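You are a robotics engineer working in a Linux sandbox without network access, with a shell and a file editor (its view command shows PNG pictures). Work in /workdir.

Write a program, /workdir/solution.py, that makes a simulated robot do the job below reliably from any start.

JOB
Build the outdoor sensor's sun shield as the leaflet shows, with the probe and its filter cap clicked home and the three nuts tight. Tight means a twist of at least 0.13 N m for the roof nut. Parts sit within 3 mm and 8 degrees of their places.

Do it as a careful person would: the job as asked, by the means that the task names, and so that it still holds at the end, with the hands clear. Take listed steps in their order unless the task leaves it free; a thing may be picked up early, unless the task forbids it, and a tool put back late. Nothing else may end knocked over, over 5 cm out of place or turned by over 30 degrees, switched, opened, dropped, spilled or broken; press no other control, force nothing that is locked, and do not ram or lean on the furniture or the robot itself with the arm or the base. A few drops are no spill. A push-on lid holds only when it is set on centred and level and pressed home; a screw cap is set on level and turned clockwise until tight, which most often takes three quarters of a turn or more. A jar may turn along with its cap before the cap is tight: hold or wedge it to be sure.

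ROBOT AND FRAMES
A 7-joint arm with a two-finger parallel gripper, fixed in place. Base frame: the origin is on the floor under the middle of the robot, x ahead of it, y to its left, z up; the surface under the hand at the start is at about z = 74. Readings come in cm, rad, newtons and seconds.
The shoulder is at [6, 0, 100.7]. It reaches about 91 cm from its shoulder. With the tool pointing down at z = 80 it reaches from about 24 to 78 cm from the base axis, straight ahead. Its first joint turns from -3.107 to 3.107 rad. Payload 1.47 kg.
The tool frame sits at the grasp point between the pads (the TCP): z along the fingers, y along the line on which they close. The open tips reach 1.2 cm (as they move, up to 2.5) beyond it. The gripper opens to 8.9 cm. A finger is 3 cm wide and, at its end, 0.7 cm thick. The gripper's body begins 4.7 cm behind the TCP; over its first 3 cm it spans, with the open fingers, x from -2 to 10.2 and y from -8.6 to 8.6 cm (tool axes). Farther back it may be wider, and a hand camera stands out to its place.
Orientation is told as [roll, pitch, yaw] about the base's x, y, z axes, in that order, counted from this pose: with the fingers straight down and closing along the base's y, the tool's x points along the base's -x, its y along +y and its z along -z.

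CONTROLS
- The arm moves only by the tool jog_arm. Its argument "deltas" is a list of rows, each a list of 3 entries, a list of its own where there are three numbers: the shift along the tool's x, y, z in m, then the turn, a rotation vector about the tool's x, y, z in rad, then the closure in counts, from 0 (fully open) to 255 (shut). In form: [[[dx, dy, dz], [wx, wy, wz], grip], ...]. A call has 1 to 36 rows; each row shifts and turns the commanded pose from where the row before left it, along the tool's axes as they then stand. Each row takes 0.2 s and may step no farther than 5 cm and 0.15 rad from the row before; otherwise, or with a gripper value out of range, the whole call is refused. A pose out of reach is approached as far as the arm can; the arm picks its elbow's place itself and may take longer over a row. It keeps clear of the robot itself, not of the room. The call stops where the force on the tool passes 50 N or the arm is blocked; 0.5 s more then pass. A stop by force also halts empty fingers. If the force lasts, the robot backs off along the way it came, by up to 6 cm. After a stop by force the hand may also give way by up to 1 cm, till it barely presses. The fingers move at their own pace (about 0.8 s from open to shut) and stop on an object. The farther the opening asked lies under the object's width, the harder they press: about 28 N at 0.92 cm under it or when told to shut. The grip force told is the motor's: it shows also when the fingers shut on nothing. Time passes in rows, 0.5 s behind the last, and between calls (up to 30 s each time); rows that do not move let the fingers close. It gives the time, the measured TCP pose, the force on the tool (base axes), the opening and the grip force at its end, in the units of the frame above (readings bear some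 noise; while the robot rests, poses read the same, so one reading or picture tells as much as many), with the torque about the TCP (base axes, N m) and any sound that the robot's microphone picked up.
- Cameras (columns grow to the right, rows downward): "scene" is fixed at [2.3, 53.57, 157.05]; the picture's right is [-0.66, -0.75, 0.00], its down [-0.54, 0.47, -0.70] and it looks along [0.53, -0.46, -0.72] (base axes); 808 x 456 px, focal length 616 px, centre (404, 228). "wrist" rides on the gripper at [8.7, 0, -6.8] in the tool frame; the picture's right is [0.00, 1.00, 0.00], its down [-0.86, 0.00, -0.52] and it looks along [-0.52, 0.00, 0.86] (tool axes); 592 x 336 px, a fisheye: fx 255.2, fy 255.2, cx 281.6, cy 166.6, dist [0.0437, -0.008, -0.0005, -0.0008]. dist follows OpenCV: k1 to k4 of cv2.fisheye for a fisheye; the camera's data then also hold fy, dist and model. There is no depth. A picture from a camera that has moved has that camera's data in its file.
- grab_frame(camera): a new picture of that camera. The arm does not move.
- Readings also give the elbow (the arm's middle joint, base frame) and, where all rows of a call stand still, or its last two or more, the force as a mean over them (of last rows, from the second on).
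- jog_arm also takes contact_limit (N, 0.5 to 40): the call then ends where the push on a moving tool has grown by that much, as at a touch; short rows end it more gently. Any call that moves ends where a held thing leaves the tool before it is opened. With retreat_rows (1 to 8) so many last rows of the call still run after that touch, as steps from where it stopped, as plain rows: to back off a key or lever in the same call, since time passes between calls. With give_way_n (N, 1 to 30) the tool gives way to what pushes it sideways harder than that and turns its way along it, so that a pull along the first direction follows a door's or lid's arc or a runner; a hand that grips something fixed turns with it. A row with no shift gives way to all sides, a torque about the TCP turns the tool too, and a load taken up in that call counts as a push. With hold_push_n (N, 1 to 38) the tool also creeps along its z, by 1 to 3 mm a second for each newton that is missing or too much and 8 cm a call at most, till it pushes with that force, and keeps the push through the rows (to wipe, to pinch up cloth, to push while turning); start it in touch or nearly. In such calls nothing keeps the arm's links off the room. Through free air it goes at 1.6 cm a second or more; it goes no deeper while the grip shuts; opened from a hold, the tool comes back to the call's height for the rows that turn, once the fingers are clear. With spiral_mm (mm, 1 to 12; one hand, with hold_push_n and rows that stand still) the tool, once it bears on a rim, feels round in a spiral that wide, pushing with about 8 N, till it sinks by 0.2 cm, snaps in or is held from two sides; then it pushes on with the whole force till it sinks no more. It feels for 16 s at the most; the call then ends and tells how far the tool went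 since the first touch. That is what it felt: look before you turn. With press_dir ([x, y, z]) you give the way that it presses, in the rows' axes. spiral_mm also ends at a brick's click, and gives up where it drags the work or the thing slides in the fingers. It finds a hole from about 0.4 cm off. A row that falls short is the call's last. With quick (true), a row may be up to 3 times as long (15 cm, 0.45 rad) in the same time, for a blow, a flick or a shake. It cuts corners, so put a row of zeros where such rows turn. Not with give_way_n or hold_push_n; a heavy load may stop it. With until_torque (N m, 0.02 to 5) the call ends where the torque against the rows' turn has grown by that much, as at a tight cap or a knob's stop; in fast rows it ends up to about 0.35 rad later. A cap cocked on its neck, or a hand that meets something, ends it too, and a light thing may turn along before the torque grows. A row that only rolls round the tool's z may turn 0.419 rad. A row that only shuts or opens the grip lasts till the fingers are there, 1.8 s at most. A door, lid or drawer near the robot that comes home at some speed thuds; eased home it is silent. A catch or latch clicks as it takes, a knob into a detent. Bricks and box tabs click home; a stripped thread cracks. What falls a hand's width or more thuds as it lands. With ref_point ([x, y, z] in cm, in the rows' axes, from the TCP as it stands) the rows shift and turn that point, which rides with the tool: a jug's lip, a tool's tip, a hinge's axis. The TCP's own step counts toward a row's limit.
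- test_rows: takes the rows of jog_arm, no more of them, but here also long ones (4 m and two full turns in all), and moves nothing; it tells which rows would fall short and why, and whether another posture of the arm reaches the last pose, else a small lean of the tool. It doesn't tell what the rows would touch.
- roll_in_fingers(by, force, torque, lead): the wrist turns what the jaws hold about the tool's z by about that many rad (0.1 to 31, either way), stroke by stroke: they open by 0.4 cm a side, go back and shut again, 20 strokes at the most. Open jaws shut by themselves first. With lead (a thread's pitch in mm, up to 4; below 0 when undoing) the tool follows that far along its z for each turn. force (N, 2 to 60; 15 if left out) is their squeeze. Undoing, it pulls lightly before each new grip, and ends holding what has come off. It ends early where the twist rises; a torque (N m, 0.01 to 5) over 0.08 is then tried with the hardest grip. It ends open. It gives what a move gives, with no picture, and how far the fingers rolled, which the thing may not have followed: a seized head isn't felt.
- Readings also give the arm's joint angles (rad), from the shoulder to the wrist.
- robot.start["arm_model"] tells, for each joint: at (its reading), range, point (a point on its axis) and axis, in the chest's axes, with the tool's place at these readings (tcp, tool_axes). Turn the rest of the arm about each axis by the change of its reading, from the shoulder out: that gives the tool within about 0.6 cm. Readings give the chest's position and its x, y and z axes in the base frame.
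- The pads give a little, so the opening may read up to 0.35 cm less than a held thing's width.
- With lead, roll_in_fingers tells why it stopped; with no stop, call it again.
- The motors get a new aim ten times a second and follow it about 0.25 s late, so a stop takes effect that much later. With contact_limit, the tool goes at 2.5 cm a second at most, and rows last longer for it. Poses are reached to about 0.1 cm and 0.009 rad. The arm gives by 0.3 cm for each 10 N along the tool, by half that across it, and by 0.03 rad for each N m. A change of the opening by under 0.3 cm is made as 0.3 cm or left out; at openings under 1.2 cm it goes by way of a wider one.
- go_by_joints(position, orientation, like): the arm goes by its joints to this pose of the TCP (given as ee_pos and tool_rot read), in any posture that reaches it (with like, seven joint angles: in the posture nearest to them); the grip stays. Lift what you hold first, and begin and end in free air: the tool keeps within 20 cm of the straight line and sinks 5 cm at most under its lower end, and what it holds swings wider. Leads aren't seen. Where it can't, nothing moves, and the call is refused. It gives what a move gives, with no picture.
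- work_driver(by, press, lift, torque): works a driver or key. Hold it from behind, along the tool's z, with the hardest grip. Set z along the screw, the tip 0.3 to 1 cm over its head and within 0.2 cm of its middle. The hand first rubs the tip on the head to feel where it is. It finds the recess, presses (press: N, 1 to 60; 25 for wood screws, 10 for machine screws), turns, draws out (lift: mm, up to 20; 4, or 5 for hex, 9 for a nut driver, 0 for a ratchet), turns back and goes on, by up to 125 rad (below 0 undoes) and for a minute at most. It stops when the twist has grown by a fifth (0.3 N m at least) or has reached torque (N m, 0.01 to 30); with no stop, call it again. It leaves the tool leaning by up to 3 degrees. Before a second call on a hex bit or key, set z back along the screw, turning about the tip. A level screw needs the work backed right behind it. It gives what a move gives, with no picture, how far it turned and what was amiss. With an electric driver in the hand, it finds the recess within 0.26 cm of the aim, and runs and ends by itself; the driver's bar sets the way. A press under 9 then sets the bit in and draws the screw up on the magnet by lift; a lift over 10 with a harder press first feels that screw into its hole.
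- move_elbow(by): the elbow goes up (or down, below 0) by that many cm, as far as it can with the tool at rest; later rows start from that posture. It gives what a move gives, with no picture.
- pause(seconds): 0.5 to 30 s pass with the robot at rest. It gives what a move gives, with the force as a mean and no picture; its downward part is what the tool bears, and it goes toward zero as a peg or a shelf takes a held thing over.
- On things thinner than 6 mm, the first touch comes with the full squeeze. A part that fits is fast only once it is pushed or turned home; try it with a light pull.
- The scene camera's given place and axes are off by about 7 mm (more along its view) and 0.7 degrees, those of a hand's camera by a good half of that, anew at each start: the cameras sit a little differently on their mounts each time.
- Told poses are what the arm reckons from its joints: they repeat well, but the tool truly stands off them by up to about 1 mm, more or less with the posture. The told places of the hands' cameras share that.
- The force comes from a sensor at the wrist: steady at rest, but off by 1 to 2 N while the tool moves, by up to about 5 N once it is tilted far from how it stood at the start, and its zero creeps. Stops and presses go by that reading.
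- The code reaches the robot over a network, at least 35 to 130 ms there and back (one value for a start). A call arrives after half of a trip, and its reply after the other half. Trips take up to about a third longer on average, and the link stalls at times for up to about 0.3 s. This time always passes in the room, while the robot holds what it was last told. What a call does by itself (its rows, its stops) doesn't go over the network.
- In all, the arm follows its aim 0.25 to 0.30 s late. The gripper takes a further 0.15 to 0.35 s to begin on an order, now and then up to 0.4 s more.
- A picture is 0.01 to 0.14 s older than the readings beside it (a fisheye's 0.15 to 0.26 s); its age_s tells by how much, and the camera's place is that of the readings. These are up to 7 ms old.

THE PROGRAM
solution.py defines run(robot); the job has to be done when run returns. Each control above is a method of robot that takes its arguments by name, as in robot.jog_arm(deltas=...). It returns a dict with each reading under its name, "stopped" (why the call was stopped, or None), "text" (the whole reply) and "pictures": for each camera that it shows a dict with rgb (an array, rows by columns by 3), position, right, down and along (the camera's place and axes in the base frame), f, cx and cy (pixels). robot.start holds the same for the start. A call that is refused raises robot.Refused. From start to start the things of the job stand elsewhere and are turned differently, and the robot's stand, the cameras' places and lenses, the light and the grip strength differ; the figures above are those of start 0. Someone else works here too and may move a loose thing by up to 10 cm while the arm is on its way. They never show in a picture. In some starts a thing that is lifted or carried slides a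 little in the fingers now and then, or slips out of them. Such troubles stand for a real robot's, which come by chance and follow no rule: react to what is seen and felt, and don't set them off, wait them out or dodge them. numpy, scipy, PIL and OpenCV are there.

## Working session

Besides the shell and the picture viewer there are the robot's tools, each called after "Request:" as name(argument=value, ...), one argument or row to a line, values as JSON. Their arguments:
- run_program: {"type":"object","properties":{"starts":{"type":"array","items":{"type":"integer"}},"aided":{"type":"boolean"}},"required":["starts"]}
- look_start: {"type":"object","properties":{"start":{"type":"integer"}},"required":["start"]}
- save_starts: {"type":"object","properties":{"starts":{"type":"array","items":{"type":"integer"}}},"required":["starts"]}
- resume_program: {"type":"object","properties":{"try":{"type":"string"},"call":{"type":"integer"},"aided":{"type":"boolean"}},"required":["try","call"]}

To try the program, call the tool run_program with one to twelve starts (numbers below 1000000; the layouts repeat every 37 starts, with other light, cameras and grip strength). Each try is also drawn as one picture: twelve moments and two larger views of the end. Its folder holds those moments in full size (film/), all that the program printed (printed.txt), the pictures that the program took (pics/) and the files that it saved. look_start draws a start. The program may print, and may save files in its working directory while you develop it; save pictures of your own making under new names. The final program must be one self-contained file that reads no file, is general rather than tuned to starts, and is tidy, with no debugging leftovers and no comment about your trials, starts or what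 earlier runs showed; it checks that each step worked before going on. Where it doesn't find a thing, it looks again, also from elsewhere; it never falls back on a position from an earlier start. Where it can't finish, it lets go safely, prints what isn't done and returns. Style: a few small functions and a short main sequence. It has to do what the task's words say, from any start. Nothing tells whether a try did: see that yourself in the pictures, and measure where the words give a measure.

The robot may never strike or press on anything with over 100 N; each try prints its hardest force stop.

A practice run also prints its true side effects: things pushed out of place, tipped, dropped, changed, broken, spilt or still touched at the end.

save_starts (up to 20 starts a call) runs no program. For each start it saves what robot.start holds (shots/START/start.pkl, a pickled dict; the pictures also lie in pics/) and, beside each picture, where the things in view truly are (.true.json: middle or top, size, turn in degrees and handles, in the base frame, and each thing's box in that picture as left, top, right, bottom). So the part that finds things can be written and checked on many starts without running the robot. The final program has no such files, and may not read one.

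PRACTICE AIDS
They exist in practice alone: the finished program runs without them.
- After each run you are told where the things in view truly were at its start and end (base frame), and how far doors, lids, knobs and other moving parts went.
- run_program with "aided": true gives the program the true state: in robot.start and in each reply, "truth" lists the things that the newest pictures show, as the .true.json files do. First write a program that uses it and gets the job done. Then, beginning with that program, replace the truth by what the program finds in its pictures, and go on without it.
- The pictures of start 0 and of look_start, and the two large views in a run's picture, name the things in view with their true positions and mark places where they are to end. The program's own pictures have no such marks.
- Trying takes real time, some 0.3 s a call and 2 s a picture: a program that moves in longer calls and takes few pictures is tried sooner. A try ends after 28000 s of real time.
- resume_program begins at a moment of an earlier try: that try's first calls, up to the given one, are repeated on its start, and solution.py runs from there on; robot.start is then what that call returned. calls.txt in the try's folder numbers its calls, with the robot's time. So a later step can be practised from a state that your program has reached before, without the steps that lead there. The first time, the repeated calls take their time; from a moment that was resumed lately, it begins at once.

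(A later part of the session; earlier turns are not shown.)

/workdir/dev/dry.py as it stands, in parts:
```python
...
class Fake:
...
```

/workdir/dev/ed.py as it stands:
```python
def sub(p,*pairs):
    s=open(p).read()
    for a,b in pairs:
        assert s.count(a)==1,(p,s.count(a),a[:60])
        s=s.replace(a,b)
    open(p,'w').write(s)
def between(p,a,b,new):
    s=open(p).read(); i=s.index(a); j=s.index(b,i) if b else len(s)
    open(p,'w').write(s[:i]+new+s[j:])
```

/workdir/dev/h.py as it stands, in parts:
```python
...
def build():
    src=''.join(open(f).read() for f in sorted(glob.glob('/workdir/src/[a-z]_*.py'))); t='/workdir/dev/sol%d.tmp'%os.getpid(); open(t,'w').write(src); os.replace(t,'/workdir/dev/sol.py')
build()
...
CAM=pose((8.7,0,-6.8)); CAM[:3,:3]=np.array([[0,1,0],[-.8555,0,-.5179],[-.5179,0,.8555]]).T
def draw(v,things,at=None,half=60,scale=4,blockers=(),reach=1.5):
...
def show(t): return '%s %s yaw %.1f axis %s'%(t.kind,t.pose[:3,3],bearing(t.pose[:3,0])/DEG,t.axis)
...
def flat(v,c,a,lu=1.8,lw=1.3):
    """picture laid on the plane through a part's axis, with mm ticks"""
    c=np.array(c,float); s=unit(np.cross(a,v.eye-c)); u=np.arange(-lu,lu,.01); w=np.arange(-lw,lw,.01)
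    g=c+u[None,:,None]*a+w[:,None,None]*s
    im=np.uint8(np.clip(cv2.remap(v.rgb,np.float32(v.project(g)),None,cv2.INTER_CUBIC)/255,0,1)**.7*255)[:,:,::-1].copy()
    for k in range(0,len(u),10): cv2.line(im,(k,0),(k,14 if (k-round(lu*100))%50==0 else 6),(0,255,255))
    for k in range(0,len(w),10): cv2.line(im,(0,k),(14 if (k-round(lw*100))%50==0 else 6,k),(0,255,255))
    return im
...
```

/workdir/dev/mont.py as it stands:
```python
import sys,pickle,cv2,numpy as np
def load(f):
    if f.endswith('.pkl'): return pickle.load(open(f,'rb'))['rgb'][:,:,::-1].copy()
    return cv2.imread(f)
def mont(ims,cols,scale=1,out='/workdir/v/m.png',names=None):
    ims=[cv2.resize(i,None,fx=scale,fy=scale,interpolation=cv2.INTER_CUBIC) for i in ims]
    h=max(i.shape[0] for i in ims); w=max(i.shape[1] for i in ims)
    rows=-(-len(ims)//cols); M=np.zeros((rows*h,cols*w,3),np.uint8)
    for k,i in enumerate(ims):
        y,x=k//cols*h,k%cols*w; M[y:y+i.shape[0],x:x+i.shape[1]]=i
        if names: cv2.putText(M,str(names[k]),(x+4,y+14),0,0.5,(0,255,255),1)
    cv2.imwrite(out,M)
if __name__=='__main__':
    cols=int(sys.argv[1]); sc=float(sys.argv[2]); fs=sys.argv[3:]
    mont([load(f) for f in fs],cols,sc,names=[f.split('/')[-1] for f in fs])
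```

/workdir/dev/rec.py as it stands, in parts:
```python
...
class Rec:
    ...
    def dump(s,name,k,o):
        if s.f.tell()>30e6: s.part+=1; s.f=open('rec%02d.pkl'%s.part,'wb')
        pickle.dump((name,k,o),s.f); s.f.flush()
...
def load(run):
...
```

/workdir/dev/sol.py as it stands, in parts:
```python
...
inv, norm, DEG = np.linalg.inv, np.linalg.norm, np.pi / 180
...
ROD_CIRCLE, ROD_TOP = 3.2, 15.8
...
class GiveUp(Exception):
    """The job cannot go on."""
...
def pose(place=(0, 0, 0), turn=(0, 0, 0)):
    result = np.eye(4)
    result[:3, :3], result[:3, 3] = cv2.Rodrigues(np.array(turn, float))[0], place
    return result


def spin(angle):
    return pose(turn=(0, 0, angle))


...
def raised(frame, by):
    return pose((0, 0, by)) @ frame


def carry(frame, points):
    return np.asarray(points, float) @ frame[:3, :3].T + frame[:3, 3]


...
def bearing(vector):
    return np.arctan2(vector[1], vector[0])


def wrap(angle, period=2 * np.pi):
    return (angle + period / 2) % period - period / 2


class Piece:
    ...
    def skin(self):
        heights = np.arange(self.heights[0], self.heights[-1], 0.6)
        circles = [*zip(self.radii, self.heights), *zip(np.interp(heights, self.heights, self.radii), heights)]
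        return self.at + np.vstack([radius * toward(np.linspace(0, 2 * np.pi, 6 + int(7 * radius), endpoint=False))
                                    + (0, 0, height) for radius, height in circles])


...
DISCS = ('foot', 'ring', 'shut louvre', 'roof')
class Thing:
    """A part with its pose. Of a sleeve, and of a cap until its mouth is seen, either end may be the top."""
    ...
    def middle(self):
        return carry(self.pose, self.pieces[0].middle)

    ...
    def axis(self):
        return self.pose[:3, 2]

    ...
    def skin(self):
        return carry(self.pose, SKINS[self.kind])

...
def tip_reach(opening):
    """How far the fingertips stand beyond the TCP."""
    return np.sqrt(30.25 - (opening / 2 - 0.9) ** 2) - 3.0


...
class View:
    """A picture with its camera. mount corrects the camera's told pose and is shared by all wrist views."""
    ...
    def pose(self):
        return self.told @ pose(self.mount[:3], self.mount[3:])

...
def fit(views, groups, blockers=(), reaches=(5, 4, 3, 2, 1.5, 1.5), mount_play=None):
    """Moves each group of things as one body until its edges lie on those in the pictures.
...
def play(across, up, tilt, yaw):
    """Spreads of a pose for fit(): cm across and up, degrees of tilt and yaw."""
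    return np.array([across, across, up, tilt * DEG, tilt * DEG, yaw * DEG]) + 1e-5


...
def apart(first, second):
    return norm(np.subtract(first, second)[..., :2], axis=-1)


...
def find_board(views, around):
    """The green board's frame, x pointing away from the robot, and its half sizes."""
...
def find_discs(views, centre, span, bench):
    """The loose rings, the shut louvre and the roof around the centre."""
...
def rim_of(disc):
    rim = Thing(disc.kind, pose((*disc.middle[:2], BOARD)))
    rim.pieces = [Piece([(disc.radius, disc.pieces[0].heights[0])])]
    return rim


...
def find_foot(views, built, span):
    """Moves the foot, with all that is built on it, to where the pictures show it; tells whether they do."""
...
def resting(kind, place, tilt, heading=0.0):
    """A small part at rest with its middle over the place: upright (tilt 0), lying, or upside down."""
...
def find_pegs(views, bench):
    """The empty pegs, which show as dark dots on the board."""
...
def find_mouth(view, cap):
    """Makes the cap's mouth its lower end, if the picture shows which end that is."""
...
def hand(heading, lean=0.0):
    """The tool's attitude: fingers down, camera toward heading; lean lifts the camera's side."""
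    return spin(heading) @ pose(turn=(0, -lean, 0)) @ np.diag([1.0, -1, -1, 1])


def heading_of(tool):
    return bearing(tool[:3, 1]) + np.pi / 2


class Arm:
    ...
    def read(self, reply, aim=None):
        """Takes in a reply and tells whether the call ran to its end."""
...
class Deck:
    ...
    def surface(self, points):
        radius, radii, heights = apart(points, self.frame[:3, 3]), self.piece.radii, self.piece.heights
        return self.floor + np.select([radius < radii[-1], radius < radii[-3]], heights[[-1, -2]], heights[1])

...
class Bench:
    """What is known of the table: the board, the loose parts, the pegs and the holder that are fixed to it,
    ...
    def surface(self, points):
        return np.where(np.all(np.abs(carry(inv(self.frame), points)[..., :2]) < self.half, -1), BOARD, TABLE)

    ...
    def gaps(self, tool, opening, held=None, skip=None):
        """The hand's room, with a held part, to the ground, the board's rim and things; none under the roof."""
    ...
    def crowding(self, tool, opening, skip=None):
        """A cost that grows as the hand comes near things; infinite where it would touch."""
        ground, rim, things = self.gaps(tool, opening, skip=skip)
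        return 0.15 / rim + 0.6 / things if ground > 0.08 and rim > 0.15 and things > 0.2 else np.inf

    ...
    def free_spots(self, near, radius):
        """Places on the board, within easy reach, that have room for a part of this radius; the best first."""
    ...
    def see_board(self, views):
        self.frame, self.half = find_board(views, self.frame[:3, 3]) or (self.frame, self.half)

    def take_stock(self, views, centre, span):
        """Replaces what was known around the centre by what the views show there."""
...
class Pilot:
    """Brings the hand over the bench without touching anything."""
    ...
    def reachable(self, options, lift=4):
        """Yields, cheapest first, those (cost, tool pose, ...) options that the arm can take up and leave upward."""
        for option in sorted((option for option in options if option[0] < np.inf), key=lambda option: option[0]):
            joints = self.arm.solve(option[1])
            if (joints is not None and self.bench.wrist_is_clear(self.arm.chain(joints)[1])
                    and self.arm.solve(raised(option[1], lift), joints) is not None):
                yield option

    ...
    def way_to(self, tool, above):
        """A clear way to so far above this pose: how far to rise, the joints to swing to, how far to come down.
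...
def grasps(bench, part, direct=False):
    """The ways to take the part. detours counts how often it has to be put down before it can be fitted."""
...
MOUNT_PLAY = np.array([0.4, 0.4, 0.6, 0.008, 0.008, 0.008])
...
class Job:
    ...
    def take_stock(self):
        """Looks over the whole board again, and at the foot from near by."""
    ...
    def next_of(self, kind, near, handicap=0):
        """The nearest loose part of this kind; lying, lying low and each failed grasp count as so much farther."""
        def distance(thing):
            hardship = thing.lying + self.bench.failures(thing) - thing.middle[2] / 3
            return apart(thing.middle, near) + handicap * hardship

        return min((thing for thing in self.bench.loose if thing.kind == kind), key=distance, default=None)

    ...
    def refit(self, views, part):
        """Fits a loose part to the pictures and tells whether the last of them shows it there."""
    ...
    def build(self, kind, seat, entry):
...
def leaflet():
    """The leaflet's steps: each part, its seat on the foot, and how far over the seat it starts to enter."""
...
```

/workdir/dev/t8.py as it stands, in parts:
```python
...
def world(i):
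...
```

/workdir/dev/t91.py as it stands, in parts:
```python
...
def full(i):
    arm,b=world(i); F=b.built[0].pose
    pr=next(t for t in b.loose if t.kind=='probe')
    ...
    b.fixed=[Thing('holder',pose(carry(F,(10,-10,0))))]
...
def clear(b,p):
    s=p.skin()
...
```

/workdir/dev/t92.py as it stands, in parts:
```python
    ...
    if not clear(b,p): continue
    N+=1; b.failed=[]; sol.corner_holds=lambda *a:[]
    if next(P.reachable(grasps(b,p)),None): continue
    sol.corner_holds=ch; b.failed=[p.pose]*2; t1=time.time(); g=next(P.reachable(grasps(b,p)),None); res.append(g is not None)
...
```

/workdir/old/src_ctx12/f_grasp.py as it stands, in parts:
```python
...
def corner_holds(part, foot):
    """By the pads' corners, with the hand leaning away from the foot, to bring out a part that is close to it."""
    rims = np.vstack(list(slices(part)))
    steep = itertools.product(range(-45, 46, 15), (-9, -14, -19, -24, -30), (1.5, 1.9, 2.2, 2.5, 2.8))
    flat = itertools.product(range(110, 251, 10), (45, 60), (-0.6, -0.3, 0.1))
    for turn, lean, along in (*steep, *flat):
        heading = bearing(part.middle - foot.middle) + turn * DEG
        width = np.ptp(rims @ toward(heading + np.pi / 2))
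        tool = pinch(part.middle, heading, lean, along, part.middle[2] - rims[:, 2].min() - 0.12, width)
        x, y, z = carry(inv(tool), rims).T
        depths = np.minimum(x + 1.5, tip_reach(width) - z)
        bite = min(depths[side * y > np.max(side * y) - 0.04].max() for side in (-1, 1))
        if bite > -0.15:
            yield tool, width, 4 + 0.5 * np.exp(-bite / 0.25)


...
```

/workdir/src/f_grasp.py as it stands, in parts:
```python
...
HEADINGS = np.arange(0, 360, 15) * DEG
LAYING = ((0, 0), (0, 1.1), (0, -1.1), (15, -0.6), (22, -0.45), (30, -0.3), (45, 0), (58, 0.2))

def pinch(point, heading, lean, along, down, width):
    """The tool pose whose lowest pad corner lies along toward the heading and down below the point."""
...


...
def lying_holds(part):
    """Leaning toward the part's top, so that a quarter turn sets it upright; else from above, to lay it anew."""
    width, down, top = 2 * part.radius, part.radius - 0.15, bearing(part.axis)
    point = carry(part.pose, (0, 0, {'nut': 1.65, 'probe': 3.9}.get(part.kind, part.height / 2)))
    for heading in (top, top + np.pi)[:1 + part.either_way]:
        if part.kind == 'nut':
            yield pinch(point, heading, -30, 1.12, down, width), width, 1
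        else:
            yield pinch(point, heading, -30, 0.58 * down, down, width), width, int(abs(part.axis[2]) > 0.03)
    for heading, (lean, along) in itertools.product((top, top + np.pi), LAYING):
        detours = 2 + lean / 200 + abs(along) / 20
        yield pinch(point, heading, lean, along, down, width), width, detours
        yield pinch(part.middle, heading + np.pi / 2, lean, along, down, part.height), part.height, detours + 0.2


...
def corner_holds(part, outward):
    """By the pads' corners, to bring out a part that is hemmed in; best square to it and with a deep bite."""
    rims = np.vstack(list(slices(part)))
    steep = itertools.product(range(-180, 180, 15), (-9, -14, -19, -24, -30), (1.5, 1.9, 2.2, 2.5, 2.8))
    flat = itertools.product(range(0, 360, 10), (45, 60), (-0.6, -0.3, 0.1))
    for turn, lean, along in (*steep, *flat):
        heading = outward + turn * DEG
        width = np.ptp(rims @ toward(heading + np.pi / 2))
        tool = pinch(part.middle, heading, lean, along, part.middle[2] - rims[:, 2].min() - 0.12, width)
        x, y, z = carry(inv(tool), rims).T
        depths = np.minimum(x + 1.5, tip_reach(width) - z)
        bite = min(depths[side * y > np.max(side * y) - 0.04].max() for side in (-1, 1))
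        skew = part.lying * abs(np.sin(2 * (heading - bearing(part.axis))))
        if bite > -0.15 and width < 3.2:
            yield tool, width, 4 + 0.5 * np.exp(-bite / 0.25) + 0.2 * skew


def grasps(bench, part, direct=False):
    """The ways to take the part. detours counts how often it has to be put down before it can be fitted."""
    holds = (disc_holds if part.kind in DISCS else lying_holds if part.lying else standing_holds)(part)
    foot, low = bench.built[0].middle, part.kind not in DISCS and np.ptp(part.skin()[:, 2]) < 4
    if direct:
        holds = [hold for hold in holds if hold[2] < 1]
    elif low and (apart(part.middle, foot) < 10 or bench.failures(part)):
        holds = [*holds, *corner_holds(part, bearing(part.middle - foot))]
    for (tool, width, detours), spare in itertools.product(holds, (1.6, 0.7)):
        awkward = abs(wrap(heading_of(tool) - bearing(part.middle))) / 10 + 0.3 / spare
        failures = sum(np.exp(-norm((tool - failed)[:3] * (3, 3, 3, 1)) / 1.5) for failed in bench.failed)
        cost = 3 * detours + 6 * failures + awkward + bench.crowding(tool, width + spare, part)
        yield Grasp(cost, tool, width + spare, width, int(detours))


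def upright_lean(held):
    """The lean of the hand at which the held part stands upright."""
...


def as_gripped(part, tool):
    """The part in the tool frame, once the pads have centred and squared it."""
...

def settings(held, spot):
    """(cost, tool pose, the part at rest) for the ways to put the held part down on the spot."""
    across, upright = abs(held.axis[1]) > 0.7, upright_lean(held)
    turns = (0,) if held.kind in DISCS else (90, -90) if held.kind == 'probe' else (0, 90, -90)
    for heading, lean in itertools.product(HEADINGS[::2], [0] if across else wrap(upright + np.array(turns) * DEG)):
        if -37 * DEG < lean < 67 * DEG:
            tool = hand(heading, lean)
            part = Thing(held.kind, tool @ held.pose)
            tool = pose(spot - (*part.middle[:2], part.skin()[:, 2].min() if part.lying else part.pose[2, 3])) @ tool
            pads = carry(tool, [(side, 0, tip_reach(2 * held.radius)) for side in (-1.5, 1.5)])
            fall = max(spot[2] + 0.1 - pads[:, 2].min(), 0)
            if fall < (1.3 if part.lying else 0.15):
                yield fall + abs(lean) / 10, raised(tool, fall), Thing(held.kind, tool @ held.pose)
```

```bash
cd /workdir && python3 - <<'E'
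import sys
sys.path.insert(0,'dev')
from ed import sub,between
sub('src/f_grasp.py',
('''        if bite > -0.15 and width < 3.2:
''','''        if bite > -0.15:
'''),
('''    foot, low = bench.built[0].middle, part.kind not in DISCS and np.ptp(part.skin()[:, 2]) < 4
''','''    foot = bench.built[0].middle
'''),
('''    elif low and (apart''','''    elif part.kind not in (*DISCS, 'probe') and (apart'''),
('''to bring out a part that is hemmed in; best''','''to bring out a short part that is hemmed in; best'''),
('''        yield pinch(point, heading, lean, along, down, width), width, detours
''','''        for shift in (0, 0.7, -1.3, -2.5) if part.kind == 'probe' else (0,):
            yield pinch(point + shift * part.axis, heading, lean, along, down, width), width, detours + (shift != 0)
'''))
E
sed -i 's/for mid,ang in .*/for mid,ang in (((69.15,-24.6),-59),((68.8,-24.7),121),((68.9,-25),85)):/' dev/t93.py
sed -i 's/sol.corner_holds=lambda \*a:\[\]$/sol.corner_holds=lambda *a:[]/; s/if next(P.reachable(grasps(b,p)),None): continue/if next(P.reachable(g for g in grasps(b,p) if kind!="probe" or g.detours<3),None): continue/' dev/t92.py
(python3 dev/t93.py > v/o1.txt 2>&1; python3 dev/t92.py cap 20 5 >> v/o1.txt 2>&1 ) &  python3 dev/t92.py probe 50 > v/o2.txt 2>&1; wait; cat v/o1.txt v/o2.txt
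```

```text
   grasp 9.55 2 False 31.0
   grasp 9.05 2 False 31.0
   lean 45 w 2.20/3.80 [-1.04   0.     2.037] [0.21 8.6  0.3 ]
   put [66.   -1.   75.78] [ 0.5  -0.87 -0.  ] 30.0 0.0
   grasp 0.84 0 False -60.0
   grasp 0.34 0 False -60.0
   lean -30 w 1.60/3.20 [0.849 0.    2.125] [ 0.17 10.53  1.11]
-59 ok 41 4s
   grasp 9.09 2 False 31.0
   grasp 8.59 2 False 31.0
   lean 30 w 2.20/3.80 [-0.915  0.     2.083] [ 0.23 10.83  0.35]
   put [66.  11.  75.8] [-1.  0.  0.] 90.0 0.0
   grasp 1.02 0 False 180.0
   grasp 0.52 0 False 180.0
   lean -30 w 1.60/3.20 [0.849 0.    2.125] [0.19 3.09 1.23]
121 ok 40 4s
   grasp 7.26 2 False -5.0
   grasp 6.76 2 False -5.0
   lean 0 w 2.20/3.80 [-0.     0.     1.846] [0.24 8.7  1.4 ]
   put [66.  11.  75.8] [-0.  1.  0.] 0.0 0.0
   grasp 0.86 0 False 90.0
   grasp 0.36 0 False 90.0
   lean -30 w 1.60/3.20 [0.849 0.    2.125] [0.19 3.06 1.25]
85 ok 40 4s
[16.3 15.9] down -55 ring 1.7 ring 13.3 -> cost 12.9 turn -80 lean 45 w 1.6/3.2 x -0.88 way True 6.3s
[ 7.8 -1.4] lying -129 foot 2.3 holder 7.9 -> cost 13.0 turn -30 lean -9 w 2.2/3.8 x -1.37 way True 3.9s
cap 30 hard 2 left 0
[ 0.9 -7.3] lying 18 foot 1.6 nut 2.7 -> NONE 0.4s
[ 5.8 -8.6] lying -32 nut 1.7 holder 3.6 -> cost 12.1 turn 24 lean 0 w 1.4/3.0 x -1.50 way True 0.7s
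[  7.5 -11.8] lying 93 holder 2.2 roof 2.7 -> cost 10.9 turn -29 lean 22 w 1.4/3.0 x -1.34 way True 1.5s
[7.1 1.8] lying 112 foot 1.6 sleeve 8.4 -> NONE 0.3s
[ 1.2 -8.7] lying -110 nut 1.7 nut 2.0 -> NONE 0.3s
[-6.1 12.2] lying -137 sleeve 1.6 ring 3.0 -> cost 11.0 turn -74 lean 22 w 1.4/3.0 x -1.34 way True 0.5s
[ -5.1 -13.2] lying -150 ring 1.8 nut 2.4 -> cost 11.5 turn -38 lean 30 w 1.4/2.1 x 0.50 way True 1.1s
[ 14.  -12.9] lying -27 roof 1.9 holder 4.0 -> cost 11.5 turn 16 lean 22 w 1.4/2.1 x 0.70 way True 0.6s
[ 5.2 -5.6] lying -175 foot 1.9 nut 3.8 -> cost 10.7 turn 52 lean 0 w 1.4/3.0 x -2.80 way True 0.6s
[2.2 7.1] lying -165 foot 1.7 sleeve 2.6 -> NONE 0.4s
[ -5.4 -13.9] lying -133 ring 1.1 nut 3.1 -> cost 12.6 turn 158 lean 22 w 1.4/2.1 x -2.46 way True 0.8s
[ 15.9 -12.6] lying 87 roof 3.2 holder 5.6 -> NONE 0.3s
[-1.7 -7.9] lying 33 nut 1.1 foot 2.4 -> NONE 0.4s
[-2.5 12. ] lying -155 sleeve 1.6 ring 2.6 -> cost 10.6 turn -77 lean 0 w 1.4/3.0 x 2.60 way True 0.5s
probe 111 hard 14 left 6
```

```bash
cd /workdir && cat > dev/t94.py <<'E'
"""what the program saw in 031_start1018"""
from h import *
import json,sol
from t8 import world
D='/workdir/runs/031_start1018/pics/'; mount=np.zeros(6)
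def pic(n,w,cam='wrist'):
    d=json.load(open(D+'%03d_%s.json'%(n,cam))); d['rgb']=cv2.imread(D+'%03d_%s.png'%(n,cam))[:,:,::-1].copy()
    if cam=='scene': return View(d)
    T=View(d).told@inv(CAM); return View(d,mount,T,w)
arm,_=world(19); arm.mount=mount
bench=Bench(*find_board([pic(0,0,'scene'),pic(0,8.89)],np.array([48,-10,110.]))); built=[Thing('foot',bench.frame.copy())]
views=[pic(n,8.89) for n in (2,5,7,10,12)]; bench.see_board(views)
rims=[rim_of(d) for d in find_discs(views,bench.frame[:3,3],50,bench)]
fit(views,[([r],play(1,0,0,0)) for r in rims],(),(12,10,8,6,4,3),MOUNT_PLAY*1.5); find_foot(views,built,30); bench.built=built
level=[d for d in find_discs(views,bench.frame[:3,3],50,bench)+built if d.axis[2]>.995]
fit(views,[([d],play(.5,0,0,3)) for d in level],built,(4,3,2,1.5,1.5),MOUNT_PLAY)
around=[pic(n,8.89) for n in (15,17,20)]; fit(around,[([built[0]],play(.3,.02,.1,2))],(),(3,2,1.5,1.5),MOUNT_PLAY/4)
bench.see_board(views); bench.take_stock(views,bench.frame[:3,3],55); bench.fixed=find_pegs(views,bench); print(mount,[show(t) for t in bench.fixed])
pr=next(t for t in bench.loose if t.kind=='probe'); bench.loose.remove(pr); bench.fixed.append(Thing('holder',pr.pose)); built.append(Thing('probe',built[0].pose@leaflet()[0][1]))
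bench.loose=[t for t in bench.loose if t.kind!='cap']
job=Job.__new__(Job); job.arm,job.bench,job.pilot=arm,bench,Pilot(arm,bench)
def near(c): return ['%s %s'%(t.kind,t.middle.round(2)) for t in bench.things if apart(t.middle,c.middle)<12]
for sv,cl in (((109,111,113,116,118),(125,127)),((129,131,133,136,138),(144,147))):
    bench.take_stock([pic(n,0) for n in sv],bench.frame[:3,3],55); c=job.next_of('cap',np.zeros(3)); print('survey',show(c),near(c))
    V=[pic(n,0) for n in cl]; bench.take_stock(V,c.middle,11); c=job.next_of('cap',c.middle); job.refit(V,c); find_mouth(V[-1],c); print('close',show(c),c.either_way,near(c))
    for failed in ([],[c.pose]*2):
        bench.failed=failed; G=list(grasps(bench,c)); g=next(job.pilot.reachable(G),None); print(len(G),sum(x.cost<np.inf for x in G),g and 'cost %.1f head %.0f lean %.0f w %.2f/%.2f'%(g.cost,heading_of(g.tool)/DEG,np.arcsin(g.tool[2,0])/DEG,g.width,g.opening),g and (carry(inv(g.tool),c.middle),np.round(bench.gaps(g.tool,g.opening,skip=c),2),job.pilot.way_to(g.tool,3.5) is not None))
pickle.dump((bench,c),open('/workdir/v/b1018.pkl','wb'))
mont([draw(v,[t for t in bench.things if apart(t.middle,c.middle)<7],c.middle,60,4) for v in V],2)
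E
python3 dev/t94.py
```

```text
[ 0.233 -0.184 -0.215  0.008 -0.008  0.001] []
survey cap [ 69.552 -25.756  75.79 ] yaw 119.1 axis [-0.487  0.873  0.   ] ['roof [ 72.39 -35.06  76.25]', 'cap [ 69.02 -24.8   75.79]', 'nut [ 65.46 -25.08  76.08]', 'holder [ 72.04 -25.    75.57]', 'foot [ 62.04 -15.04  76.49]', 'probe [ 62.04 -15.04  80.09]']
close cap [ 69.609 -25.633  75.8  ] yaw -59.5 axis [-0.535  0.845 -0.   ] True ['roof [ 72.51 -34.97  76.23]', 'cap [ 69.02 -24.7   75.8 ]', 'nut [ 65.55 -25.04  76.1 ]', 'holder [ 72.04 -25.    75.57]', 'foot [ 62.04 -15.04  76.49]', 'probe [ 62.04 -15.04  80.09]']
68 2 None None
1058 247 cost 13.5 head 6 lean -9 w 2.64/4.24 (array([-0.088, -0.   ,  2.047]), array([0.24, 6.84, 1.12]), True)
survey cap [ 69.731 -25.706  75.799] yaw 119.6 axis [-0.509  0.861  0.   ] ['roof [ 72.59 -35.07  76.26]', 'cap [ 69.17 -24.76  75.8 ]', 'nut [ 65.65 -25.08  76.09]', 'holder [ 72.04 -25.    75.57]']
close cap [ 69.611 -25.628  75.786] yaw -57.4 axis [-0.544  0.839 -0.   ] True ['roof [ 72.47 -34.99  76.23]', 'cap [ 69.01 -24.7   75.79]', 'nut [ 65.53 -25.03  76.09]', 'holder [ 72.04 -25.    75.57]', 'foot [ 62.04 -15.04  76.49]', 'probe [ 62.04 -15.04  80.09]']
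68 2 None None
1064 237 cost 13.5 head 6 lean 45 w 2.64/4.24 (array([-1.09 , -0.   ,  1.932]), array([0.19, 7.86, 1.26]), True)
```

View /workdir/v/m.png

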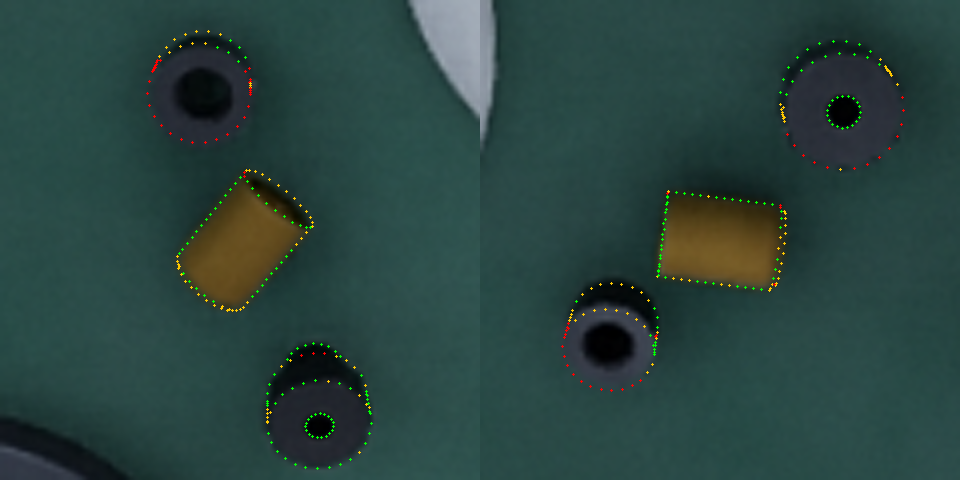

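```bash
cd /workdir
diff -r old/src_ctx12 src; cmp solution.py old/final031.py && echo "solution.py = final031"
```

```text
diff -r old/src_ctx12/e_bench.py src/e_bench.py
49a50,52
>     def failures(self, part):
>         return sum(apart(failed[:3, 3], part.middle) < 3.5 for failed in self.failed)
> 
diff -r old/src_ctx12/f_grasp.py src/f_grasp.py
40c40,41
<         yield pinch(point, heading, lean, along, down, width), width, detours
---
>         for shift in (0, 0.7, -1.3, -2.5) if part.kind == 'probe' else (0,):
>             yield pinch(point + shift * part.axis, heading, lean, along, down, width), width, detours + (shift != 0)
64,65c65,66
< def corner_holds(part, foot):
<     """By the pads' corners, with the hand leaning away from the foot, to bring out a part that is close to it."""
---
> def corner_holds(part, outward):
>     """By the pads' corners, to bring out a short part that is hemmed in; best square to it and with a deep bite."""
67,68c68,69
<     steep = itertools.product(range(-45, 46, 15), (-9, -14, -19, -24, -30), (1.5, 1.9, 2.2, 2.5, 2.8))
<     flat = itertools.product(range(110, 251, 10), (45, 60), (-0.6, -0.3, 0.1))
---
>     steep = itertools.product(range(-180, 180, 15), (-9, -14, -19, -24, -30), (1.5, 1.9, 2.2, 2.5, 2.8))
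>     flat = itertools.product(range(0, 360, 10), (45, 60), (-0.6, -0.3, 0.1))
70c71
<         heading = bearing(part.middle - foot.middle) + turn * DEG
---
>         heading = outward + turn * DEG
75a77
>         skew = part.lying * abs(np.sin(2 * (heading - bearing(part.axis))))
77c79
<             yield tool, width, 4 + 0.5 * np.exp(-bite / 0.25)
---
>             yield tool, width, 4 + 0.5 * np.exp(-bite / 0.25) + 0.2 * skew
83,85c85,89
<     if part.kind not in DISCS and apart(part.middle, bench.built[0].middle) < 10:
<         holds = [*holds, *corner_holds(part, bench.built[0])]
<     holds = [hold for hold in holds if not direct or hold[2] < 1]
---
>     foot = bench.built[0].middle
>     if direct:
>         holds = [hold for hold in holds if hold[2] < 1]
>     elif part.kind not in (*DISCS, 'probe') and (apart(part.middle, foot) < 10 or bench.failures(part)):
>         holds = [*holds, *corner_holds(part, bearing(part.middle - foot))]
diff -r old/src_ctx12/g_job.py src/g_job.py
79,80c79,80
<             failures = sum(apart(failed[:3, 3], thing.middle) < 3.5 for failed in self.bench.failed)
<             return apart(thing.middle, near) + handicap * (thing.lying + failures - thing.middle[2] / 3)
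---
>             hardship = thing.lying + self.bench.failures(thing) - thing.middle[2] / 3
>             return apart(thing.middle, near) + handicap * hardship
369c369
<         twist = arm.load[5] - rest; note('twist', twist, _)
---
>         twist = arm.load[5] - rest
370a371
>         print(f'nut: it holds a twist of {twist:.3f} N m')
solution.py = final031
```

```bash
cd /workdir && cat > dev/t95.py <<'E'
"""hard cases through the whole control flow on the stand-in"""
import sys; args=sys.argv[1:]; sys.argv=sys.argv[:1]
exec(open('/workdir/dev/dry.py').read())
from t91 import full,clear
steps=leaflet()
def go(arm,b,n,tag):
    job=Job.__new__(Job); job.arm,job.bench,job.pilot,job.rounds=arm,b,Pilot(arm,b),0; F=arm.robot=Fake(arm); arm.look=lambda:None; log=[]
    job.refit=lambda *a:True; job.see_held=lambda v:None; job.see_foot=lambda *a:True; job.has_caught=lambda:True
    def fm(v,c): c.either_way=False
    sol.find_mouth=fm; sol.note=lambda *w: w[0]=='put' and log.append('put'); sol.print=lambda s:log.append('['+s.split(': ')[1][:26]+']')
    job.find=lambda kind:(job.next_of(kind,arm.pose[:3,3],100),[None]); hv=job.hover
    def hover(k):
        p,g=hv(k); F.width=g.width; log.append('d%d/lean%.0f/w%.1f'%(g.detours,np.arcsin(g.tool[2,0])/DEG,g.width)); return p,g
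    job.hover=hover; job.is_seated=lambda:True; t0=time.time(); c=[0]
    def stock():
        c[0]+=1
        if c[0]>2: raise GiveUp('STUCK')
    job.take_stock=stock
    try: job.build(*steps[n]); log.append('OK')
    except GiveUp as e: log.append('GIVEUP %s'%e)
    print(tag,*log,'%.0fs'%(time.time()-t0),flush=True)
if args[0]=='real':
    b,c=pickle.load(open('/workdir/v/b1018.pkl','rb')); b.failed=[]; go(full(19)[0],b,1,'1018'); args=args[1:]
rng=np.random.default_rng(int(args[0])); t00=time.time(); ch=sol.corner_holds
for kind in itertools.cycle(args[2:]):
    arm,b,slv=full(int(rng.choice([19,9,25,0]))); P=Pilot(arm,b); F=b.built[0].pose
    n={'probe':0,'cap':1,'sleeve':9,'nut':13}[kind]; b.built+=[Thing(k,F@s) for k,s,_ in steps[:n]]
    if n>=9: b.loose=[t for t in b.loose if t.kind in('roof','nut')]; b.fixed+=[Thing('peg',pose(p)) for p in slv]
    if n>=13: b.loose=[]; b.fixed+=[Thing('peg',pose(carry(F,(x,-10,0)))) for x in (-6.5,-1.5,3.5)]
    while time.time()-t00<float(args[1]):
        xy=carry(F,(rng.uniform(-12,17),rng.uniform(-20,20),0) if n<9 else (rng.uniform(-13,13),rng.uniform(-13,13),0)); xy[2]=b.surface(xy)
        if -(3.2 if kind=='probe' else 1.2)<carry(inv(b.frame),xy)[0]+b.half[0]<.1: continue
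        p=resting(kind,xy,np.pi/2 if kind=='probe' else rng.choice([0,np.pi,np.pi/2,np.pi/2,np.pi/2,np.pi/2]),rng.uniform(0,6.3))
        if not clear(b,p): continue
        sol.corner_holds=lambda *a:[]; easy=next(P.reachable(g for g in grasps(b,p) if kind!='probe' or g.detours<3),None); sol.corner_holds=ch
        if not easy: break
    else: break
    b.loose.append(p); go(arm,b,n,'%s %s %s'%(kind,carry(inv(F),p.middle)[:2].round(1),'lying' if p.lying else 'up' if p.axis[2]>0 else 'down'))
E
(timeout 170 python3 dev/t95.py real 1 130 cap probe > v/o1.txt 2>&1 &  timeout 170 python3 dev/t95.py 2 130 nut sleeve > v/o2.txt 2>&1; wait); cat v/o1.txt v/o2.txt | cut -c1-230
```

```text
1018 [the fingers cannot get at ] d4/lean45/w2.6 put d1/lean-30/w1.6 GIVEUP there is no place to put the cap down 12s
cap [0.2 6.6] up d4/lean45/w1.6 put d0/lean62/w1.6 OK 10s
probe [-0.4 -8.2] lying [the fingers cannot get at ] [the fingers cannot get at ] [the fingers cannot get at ] GIVEUP STUCK 1s
cap [-11.  -12.5] lying [the fingers cannot get at ] d4/lean60/w2.6 put d1/lean-30/w1.6 GIVEUP there is no place to put the cap down 12s
probe [-5.7 -7.1] lying [the fingers cannot get at ] [the fingers cannot get at ] [the fingers cannot get at ] GIVEUP STUCK 1s
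cap [ -5.6 -13.3] lying [the fingers cannot get at ] d4/lean45/w2.7 put d1/lean-30/w1.6 GIVEUP there is no place to put the cap down 12s
probe [ -5.8 -13. ] lying d3/lean15/w1.4 put d0/lean-30/w1.4 OK 3s
cap [ 12.3 -11.2] down [the fingers cannot get at ] d4/lean45/w1.6 GIVEUP there is no place to put the cap down 9s
probe [-4.9 -8.2] lying [the fingers cannot get at ] [the fingers cannot get at ] [the fingers cannot get at ] GIVEUP STUCK 2s
cap [-2.3 -7.3] up d4/lean-9/w1.6 put d0/lean62/w1.6 OK 11s
probe [ -1.9 -12.4] lying d3/lean0/w1.4 put d0/lean-30/w1.4 OK 4s
cap [ 0.6 -8.6] lying d4/lean-14/w2.3 put d0/lean-30/w1.6 OK 9s
probe [-2.6 11.5] lying d3/lean0/w1.4 put d0/lean-30/w1.4 OK 4s
cap [  3.4 -17.6] lying [the fingers cannot get at ] d4/lean45/w2.5 put d0/lean-30/w1.6 OK 12s
nut [ 9.4 -1.6] lying d4/lean-24/w2.0 put d1/lean-30/w2.0 put d0/lean0/w2.0 [it holds a twist of 0.180 ] OK 29s
sleeve [6.5 1.9] lying d4/lean-14/w1.9 put d0/lean-30/w1.2 OK 7s
nut [-7.6  1.6] lying d4/lean60/w2.6 put d1/lean-30/w2.0 put d0/lean0/w2.0 [it holds a twist of 0.180 ] OK 27s
sleeve [ 5.6 -8. ] lying d4/lean45/w2.0 put d0/lean-30/w1.2 [it cannot be brought to it] put d0/lean-30/w1.2 [it cannot be brought to it] put d0/lean-30/w1.2 [it cannot be brought to it] put GIVEUP STUCK 11s
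nut [-11.    6.4] lying [the fingers cannot get at ] d4/lean45/w2.3 put d1/lean-30/w2.0 put d0/lean0/w2.0 [it holds a twist of 0.180 ] OK 34s
```

```bash
cd /workdir && python3 - <<'E'
import sys
sys.path.insert(0,'dev')
s=open('src/f_grasp.py').read(); k=s.index('def settings(')
s=s[:k]+'''def settings(held, spot):
    """(cost, tool pose, the part at rest) for the ways to put the held part down on the spot.

    Where the hand cannot lean far enough to lay the part level, it is let go at a slant and drops flat.
    """
    across, upright = abs(held.axis[1]) > 0.7, upright_lean(held)
    turns = (0,) if held.kind in DISCS else (90, -90) if held.kind == 'probe' else (0, 90, -90)
    for heading, level in itertools.product(HEADINGS[::2], [0] if across else wrap(upright + np.array(turns) * DEG)):
        lean = np.clip(level, -37 * DEG, 67 * DEG)
        tool, slant = hand(heading, lean), abs(lean - level)
        part = Thing(held.kind, tool @ held.pose)
        tool = pose(spot - (*part.middle[:2], part.skin()[:, 2].min() if part.lying else part.pose[2, 3])) @ tool
        pads = carry(tool, [(side, 0, tip_reach(2 * held.radius)) for side in (-1.5, 1.5)])
        fall = max(spot[2] + 0.1 - pads[:, 2].min(), 0)
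        if (fall < 1.3 and slant < 0.7) if part.lying else (fall < 0.15 and not slant):
            rest = resting(held.kind, spot, np.pi / 2, bearing(part.axis)).pose if part.lying else tool @ held.pose
            yield fall + abs(lean) / 10 + 10 * slant, raised(tool, fall), Thing(held.kind, rest)
'''
open('src/f_grasp.py','w').write(s)
E
cat > dev/t96.py <<'E'
"""can a sleeve that was picked lying go on each rod? and is there a place for every attitude in the fingers?"""
from t91 import *
steps=leaflet()
if sys.argv[1]=='rods':
  for i in (19,9,25,0,16,22,28):
    arm,b,slv=full(i); P=Pilot(arm,b); F=b.built[0].pose; b.built+=[Thing(k,F@s) for k,s,_ in steps[:9]]; b.loose=[]
    p=resting('sleeve',(50,0,75),np.pi/2,0); tool=next(h for h in lying_holds(p))[0]; held=as_gripped(p,tool); out=[]
    for k,seat,entry in steps[9:12]:
        low=entry-.8; O=[]
        for turn in HEADINGS:
            t=raised(F@seat@spin(turn),low)@inv(held.pose); O.append((b.crowding(t,1.2),t))
        out.append((sum(c<np.inf for c,_ in O),[round(heading_of(t)/DEG) for _,t in P.reachable(O,ROD_TOP+1.2-seat[2,3]-low+5)])); b.built.append(Thing(k,F@seat))
    print(i,F[:2,3],out,flush=True)
else:
  arm,b,slv=full(19); job=Job.__new__(Job); job.arm,job.bench,job.pilot=arm,b,Pilot(arm,b); job.origin=b.built[0].middle+(0,9,0)
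  for kind,tilt in (('cap',180),('nut',180),('nut',0),('cap',0),('cap',70),('cap',110),('probe',60),('probe',120),('sleeve',65)):
    p=resting(kind,(50,0,75),tilt*DEG,0); H={}
    for tool,w,d in [*(lying_holds if p.lying else standing_holds)(p),*(corner_holds(p,0) if kind!='probe' else [])]:
        if abs(wrap(heading_of(tool),np.pi))<.02: H.setdefault((round(np.arcsin(tool[2,0])/DEG),round(np.cos(heading_of(tool)))*p.lying),tool)
    bad=[]
    for key,tool in H.items():
        held=as_gripped(p,tool); spot=next(b.free_spots(job.origin,held.radius))
        if not next(job.pilot.reachable([(c+b.crowding(t,2*held.radius+1.2),t) for c,t,_ in settings(held,spot)],6),None): bad.append(key)
    print(kind,tilt,len(H),'no place:',bad,flush=True)
E
(timeout 100 python3 dev/t96.py rods > v/o1.txt 2>&1 &  timeout 100 python3 dev/t96.py put > v/o2.txt 2>&1; wait); cat v/o1.txt v/o2.txt | cut -c1-250
```

```text
19 [ 62. -15.] [(np.int64(9), []), (np.int64(10), [0, 255, -75, -30, -45, 240, -60, -15, 270, 15]), (np.int64(10), [0, 75, 30, 45, 60, 15, 90, -15])]
9 [ 57. -10.] [(np.int64(9), [240]), (np.int64(10), [0, 255, -75, -30, -45, 240, -60, -15, 270, 15]), (np.int64(10), [0, 105, 75, 30, 45, 60, 15, 90, -15])]
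25 [ 57. -20.] [(np.int64(9), [240]), (np.int64(10), [0, 255, -75, -30, -45, 240, -60, -15, 270, 15]), (np.int64(10), [0, 75, 30, 45, 60, 15, 90, -15])]
0 [57.  0.] [(np.int64(9), []), (np.int64(10), [0, 255, -75, -30, -45, 240, -60, -15, 270, 15]), (np.int64(10), [0, 105, 75, 30, 45, 120, 60, 15, 90, -15])]
16 [ 39.5 -47.7] [(np.int64(9), []), (np.int64(10), [-45, 210, 240, -75, 270, 195, 255, -60, 225, -30]), (np.int64(10), [-45, 30, -15, 0, 15, -30, 45, -60])]
22 [62. -5.] [(np.int64(9), []), (np.int64(10), [0, 255, -75, -30, -45, 240, -60, -15, 270, 15]), (np.int64(10), [0, 105, 75, 30, 45, 60, 15, 90, -15])]
28 [61.4 -6.2] [(np.int64(9), []), (np.int64(10), [-1, 254, -76, -31, -46, 239, -61, -16, 269, 14]), (np.int64(10), [-1, 104, 74, 29, 44, 59, 14, 89, -16])]
cap 180 9 no place: []
nut 180 9 no place: [(0, np.int64(0)), (-9, np.int64(0)), (-14, np.int64(0)), (-19, np.int64(0)), (-24, np.int64(0)), (45, np.int64(0))]
nut 0 9 no place: []
cap 0 9 no place: []
cap 70 24 no place: [(45, np.int64(-1)), (-19, np.int64(1))]
cap 110 24 no place: [(45, np.int64(1)), (-19, np.int64(-1))]
probe 60 13 no place: [(45, np.int64(-1))]
probe 120 13 no place: [(45, np.int64(1))]
sleeve 65 24 no place: [(45, np.int64(-1)), (-14, np.int64(1)), (-19, np.int64(1))]
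```

```bash
cd /workdir && python3 - <<'E'
s=open('src/f_grasp.py').read(); k=s.index('def settings(')
s=s[:k]+'''def settings(held, spot):
    """(cost, tool pose, the part at rest) for the ways to put the held part down on the spot.

    Where the hand cannot lean so as to lay the part level, it is let go at a slant and drops flat.
    """
    turns = (0,) if held.kind in DISCS else (90, -90) if held.kind == 'probe' else (0, 90, -90, 180)
    levels = [0] if abs(held.axis[1]) > 0.7 else wrap(upright_lean(held) + np.array(turns) * DEG)
    for heading, level, slant in itertools.product(HEADINGS[::2], levels, SLANTS):
        if -37 * DEG < level + slant < 67 * DEG:
            tool = hand(heading, level + slant)
            part = Thing(held.kind, tool @ held.pose)
            bottom = part.pose[2, 3] if part.axis[2] > 0.7 else part.skin()[:, 2].min()
            tool = pose(spot - (*part.middle[:2], bottom)) @ tool
            pads = carry(tool, [(side, 0, tip_reach(2 * held.radius)) for side in (-1.5, 1.5)])
            fall = max(spot[2] + 0.1 - pads[:, 2].min(), 0)
            if (fall < 1.3) if part.lying else (fall < 0.15 and not slant):
                rest = resting(held.kind, spot, np.pi / 2, bearing(part.axis)).pose if part.lying else tool @ held.pose
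                yield fall + abs(level) / 10 + 15 * abs(slant), raised(tool, fall), Thing(held.kind, rest)
'''
s=s.replace("LAYING = (","SLANTS = np.array([0, 12, -12, 35, -35]) * DEG\nLAYING = (")
open('src/f_grasp.py','w').write(s)
E
mkdir -p /tmp/oldw && rm -rf /tmp/oldw/* && cp -r old/src_ctx12 /tmp/oldw/src && mkdir /tmp/oldw/dev && cp dev/{h,dry,t8,mont,rec,faults}.py /tmp/oldw/dev/ 2>/dev/null; head -3 dev/t8.py; for f in $(head -3 dev/t8.py | grep -o 'from t[0-9]*' | cut -c6-); do cp dev/$f.py /tmp/oldw/dev/; done
sed -i "s#/workdir/dev#/tmp/oldw/dev#g; s#/workdir/src#/tmp/oldw/src#g" /tmp/oldw/dev/h.py
sed -i "s/sol.find_mouth=fm; sol.note=/sol.print=lambda s:None if 'twist' in s else print(s); sol.find_mouth=fm; sol.note=/" dev/dry.py
(timeout 60 python3 dev/t96.py put > v/o3.txt 2>&1; timeout 130 python3 dev/dry.py 13 16 22 > v/o1.txt 2>&1) &  timeout 150 python3 /tmp/oldw/dev/dry.py 13 16 22 > v/o2.txt 2>&1; wait; cat v/o3.txt v/o1.txt v/o2.txt | cut -c1-400
```

```text
from h import *
from tr import truth
class R: pass
cap 180 9 no place: []
nut 180 9 no place: []
nut 0 9 no place: []
cap 0 9 no place: []
cap 70 24 no place: []
cap 110 24 no place: []
probe 60 13 no place: []
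probe 120 13 no place: []
sleeve 65 24 no place: []
13 454 0 39s put[150.  15.] put[210.  35.] put[ 0. 45.] (no nut)
16 475 0 45s put[240.  45.] put[-30.  25.] put[180.  45.] put[240.  15.] (no nut)
13 454 0 40s put[150.  15.] put[210.  35.] put[ 0. 45.] (no nut)
16 475 0 46s put[240.  45.] put[-30.  25.] put[180.  45.] put[240.  15.] (no nut)
22 476 0 40s put[30. 15.] put[60. 15.] put[ 0. 15.] put[ 0. 45.] (no nut)
cp: cannot stat 'dev/t.py': No such file or directory
```

```bash
cd /workdir && (timeout 75 python3 dev/t95.py real 1 55 cap cap probe > v/o1.txt 2>&1 &  timeout 75 python3 dev/t95.py 7 50 nut > v/o2.txt 2>&1; wait); cat v/o1.txt v/o2.txt | cut -c1-200; python3 dev/mk.py final; python3 -m py_compile solution.py; python3 -m pyflakes solution.py 2>/dev/null; diff old/final031.py solution.py; grep -n "open(\|import os\|pickle\|truth" solution.py; cp solution.py old/final032.py
```

```text
1018 [the fingers cannot get at ] d4/lean45/w2.6 put d0/lean-30/w1.6 OK 9s
cap [0.2 6.6] up d4/lean45/w1.6 put d0/lean62/w1.6 OK 9s
cap [8. 0.] lying d4/lean-9/w1.7 put d0/lean-30/w1.6 OK 8s
probe [-0.4 -8.2] lying [the fingers cannot get at ] [the fingers cannot get at ] [the fingers cannot get at ] GIVEUP STUCK 1s
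cap [-11.   -2.8] lying [the fingers cannot get at ] d4/lean45/w2.7 put d0/lean-30/w1.6 OK 10s
cap [11.4 13.3] lying [the fingers cannot get at ] d4/lean45/w2.7 put d0/lean-30/w1.6 OK 11s
nut [-4.6  6.5] lying d4/lean-24/w2.5 put d1/lean-30/w2.0 put d0/lean0/w2.0 [it holds a twist of 0.180 ] OK 34s
run 32 1605 lines, longest 120
878a879,881
>     def failures(self, part):
>         return sum(apart(failed[:3, 3], part.middle) < 3.5 for failed in self.failed)
> 
1041a1045
> SLANTS = np.array([0, 12, -12, 35, -35]) * DEG
1075c1079,1080
<         yield pinch(point, heading, lean, along, down, width), width, detours
---
>         for shift in (0, 0.7, -1.3, -2.5) if part.kind == 'probe' else (0,):
>             yield pinch(point + shift * part.axis, heading, lean, along, down, width), width, detours + (shift != 0)
1099,1100c1104,1105
< def corner_holds(part, foot):
<     """By the pads' corners, with the hand leaning away from the foot, to bring out a part that is close to it."""
---
> def corner_holds(part, outward):
>     """By the pads' corners, to bring out a short part that is hemmed in; best square to it and with a deep bite."""
1102,1103c1107,1108
<     steep = itertools.product(range(-45, 46, 15), (-9, -14, -19, -24, -30), (1.5, 1.9, 2.2, 2.5, 2.8))
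<     flat = itertools.product(range(110, 251, 10), (45, 60), (-0.6, -0.3, 0.1))
---
>     steep = itertools.product(range(-180, 180, 15), (-9, -14, -19, -24, -30), (1.5, 1.9, 2.2, 2.5, 2.8))
>     flat = itertools.product(range(0, 360, 10), (45, 60), (-0.6, -0.3, 0.1))
1105c1110
<         heading = bearing(part.middle - foot.middle) + turn * DEG
---
>         heading = outward + turn * DEG
1110a1116
>         skew = part.lying * abs(np.sin(2 * (heading - bearing(part.axis))))
1112c1118
<             yield tool, width, 4 + 0.5 * np.exp(-bite / 0.25)
---
>             yield tool, width, 4 + 0.5 * np.exp(-bite / 0.25) + 0.2 * skew
1118,1120c1124,1128
<     if part.kind not in DISCS and apart(part.middle, bench.built[0].middle) < 10:
<         holds = [*holds, *corner_holds(part, bench.built[0])]
<     holds = [hold for hold in holds if not direct or hold[2] < 1]
---
>     foot = bench.built[0].middle
>     if direct:
>         holds = [hold for hold in holds if hold[2] < 1]
>     elif part.kind not in (*DISCS, 'probe') and (apart(part.middle, foot) < 10 or bench.failures(part)):
>         holds = [*holds, *corner_holds(part, bearing(part.middle - foot))]
1145,1150c1153,1161
<     """(cost, tool pose, the part at rest) for the ways to put the held part down on the spot."""
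<     across, upright = abs(held.axis[1]) > 0.7, upright_lean(held)
<     turns = (0,) if held.kind in DISCS else (90, -90) if held.kind == 'probe' else (0, 90, -90)
<     for heading, lean in itertools.product(HEADINGS[::2], [0] if across else wrap(upright + np.array(turns) * DEG)):
<         if -37 * DEG < lean < 67 * DEG:
<             tool = hand(heading, lean)
---
>     """(cost, tool pose, the part at rest) for the ways to put the held part down on the spot.
> 
>     Where the hand cannot lean so as to lay the part level, it is let go at a slant and drops flat.
>     """
>     turns = (0,) if held.kind in DISCS else (90, -90) if held.kind == 'probe' else (0, 90, -90, 180)
>     levels = [0] if abs(held.axis[1]) > 0.7 else wrap(upright_lean(held) + np.array(turns) * DEG)
>     for heading, level, slant in itertools.product(HEADINGS[::2], levels, SLANTS):
>         if -37 * DEG < level + slant < 67 * DEG:
>             tool = hand(heading, level + slant)
1152c1163,1164
<             tool = pose(spot - (*part.middle[:2], part.skin()[:, 2].min() if part.lying else part.pose[2, 3])) @ tool
---
>             bottom = part.pose[2, 3] if part.axis[2] > 0.7 else part.skin()[:, 2].min()
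>             tool = pose(spot - (*part.middle[:2], bottom)) @ tool
1155,1156c1167,1169
<             if fall < (1.3 if part.lying else 0.15):
<                 yield fall + abs(lean) / 10, raised(tool, fall), Thing(held.kind, tool @ held.pose)
---
>             if (fall < 1.3) if part.lying else (fall < 0.15 and not slant):
>                 rest = resting(held.kind, spot, np.pi / 2, bearing(part.axis)).pose if part.lying else tool @ held.pose
>                 yield fall + abs(level) / 10 + 15 * abs(slant), raised(tool, fall), Thing(held.kind, rest)
1233,1234c1246,1247
<             failures = sum(apart(failed[:3, 3], thing.middle) < 3.5 for failed in self.bench.failed)
<             return apart(thing.middle, near) + handicap * (thing.lying + failures - thing.middle[2] / 3)
---
>             hardship = thing.lying + self.bench.failures(thing) - thing.middle[2] / 3
>             return apart(thing.middle, near) + handicap * hardship
1515a1529
>         print(f'nut: it holds a twist of {twist:.3f} N m')
```

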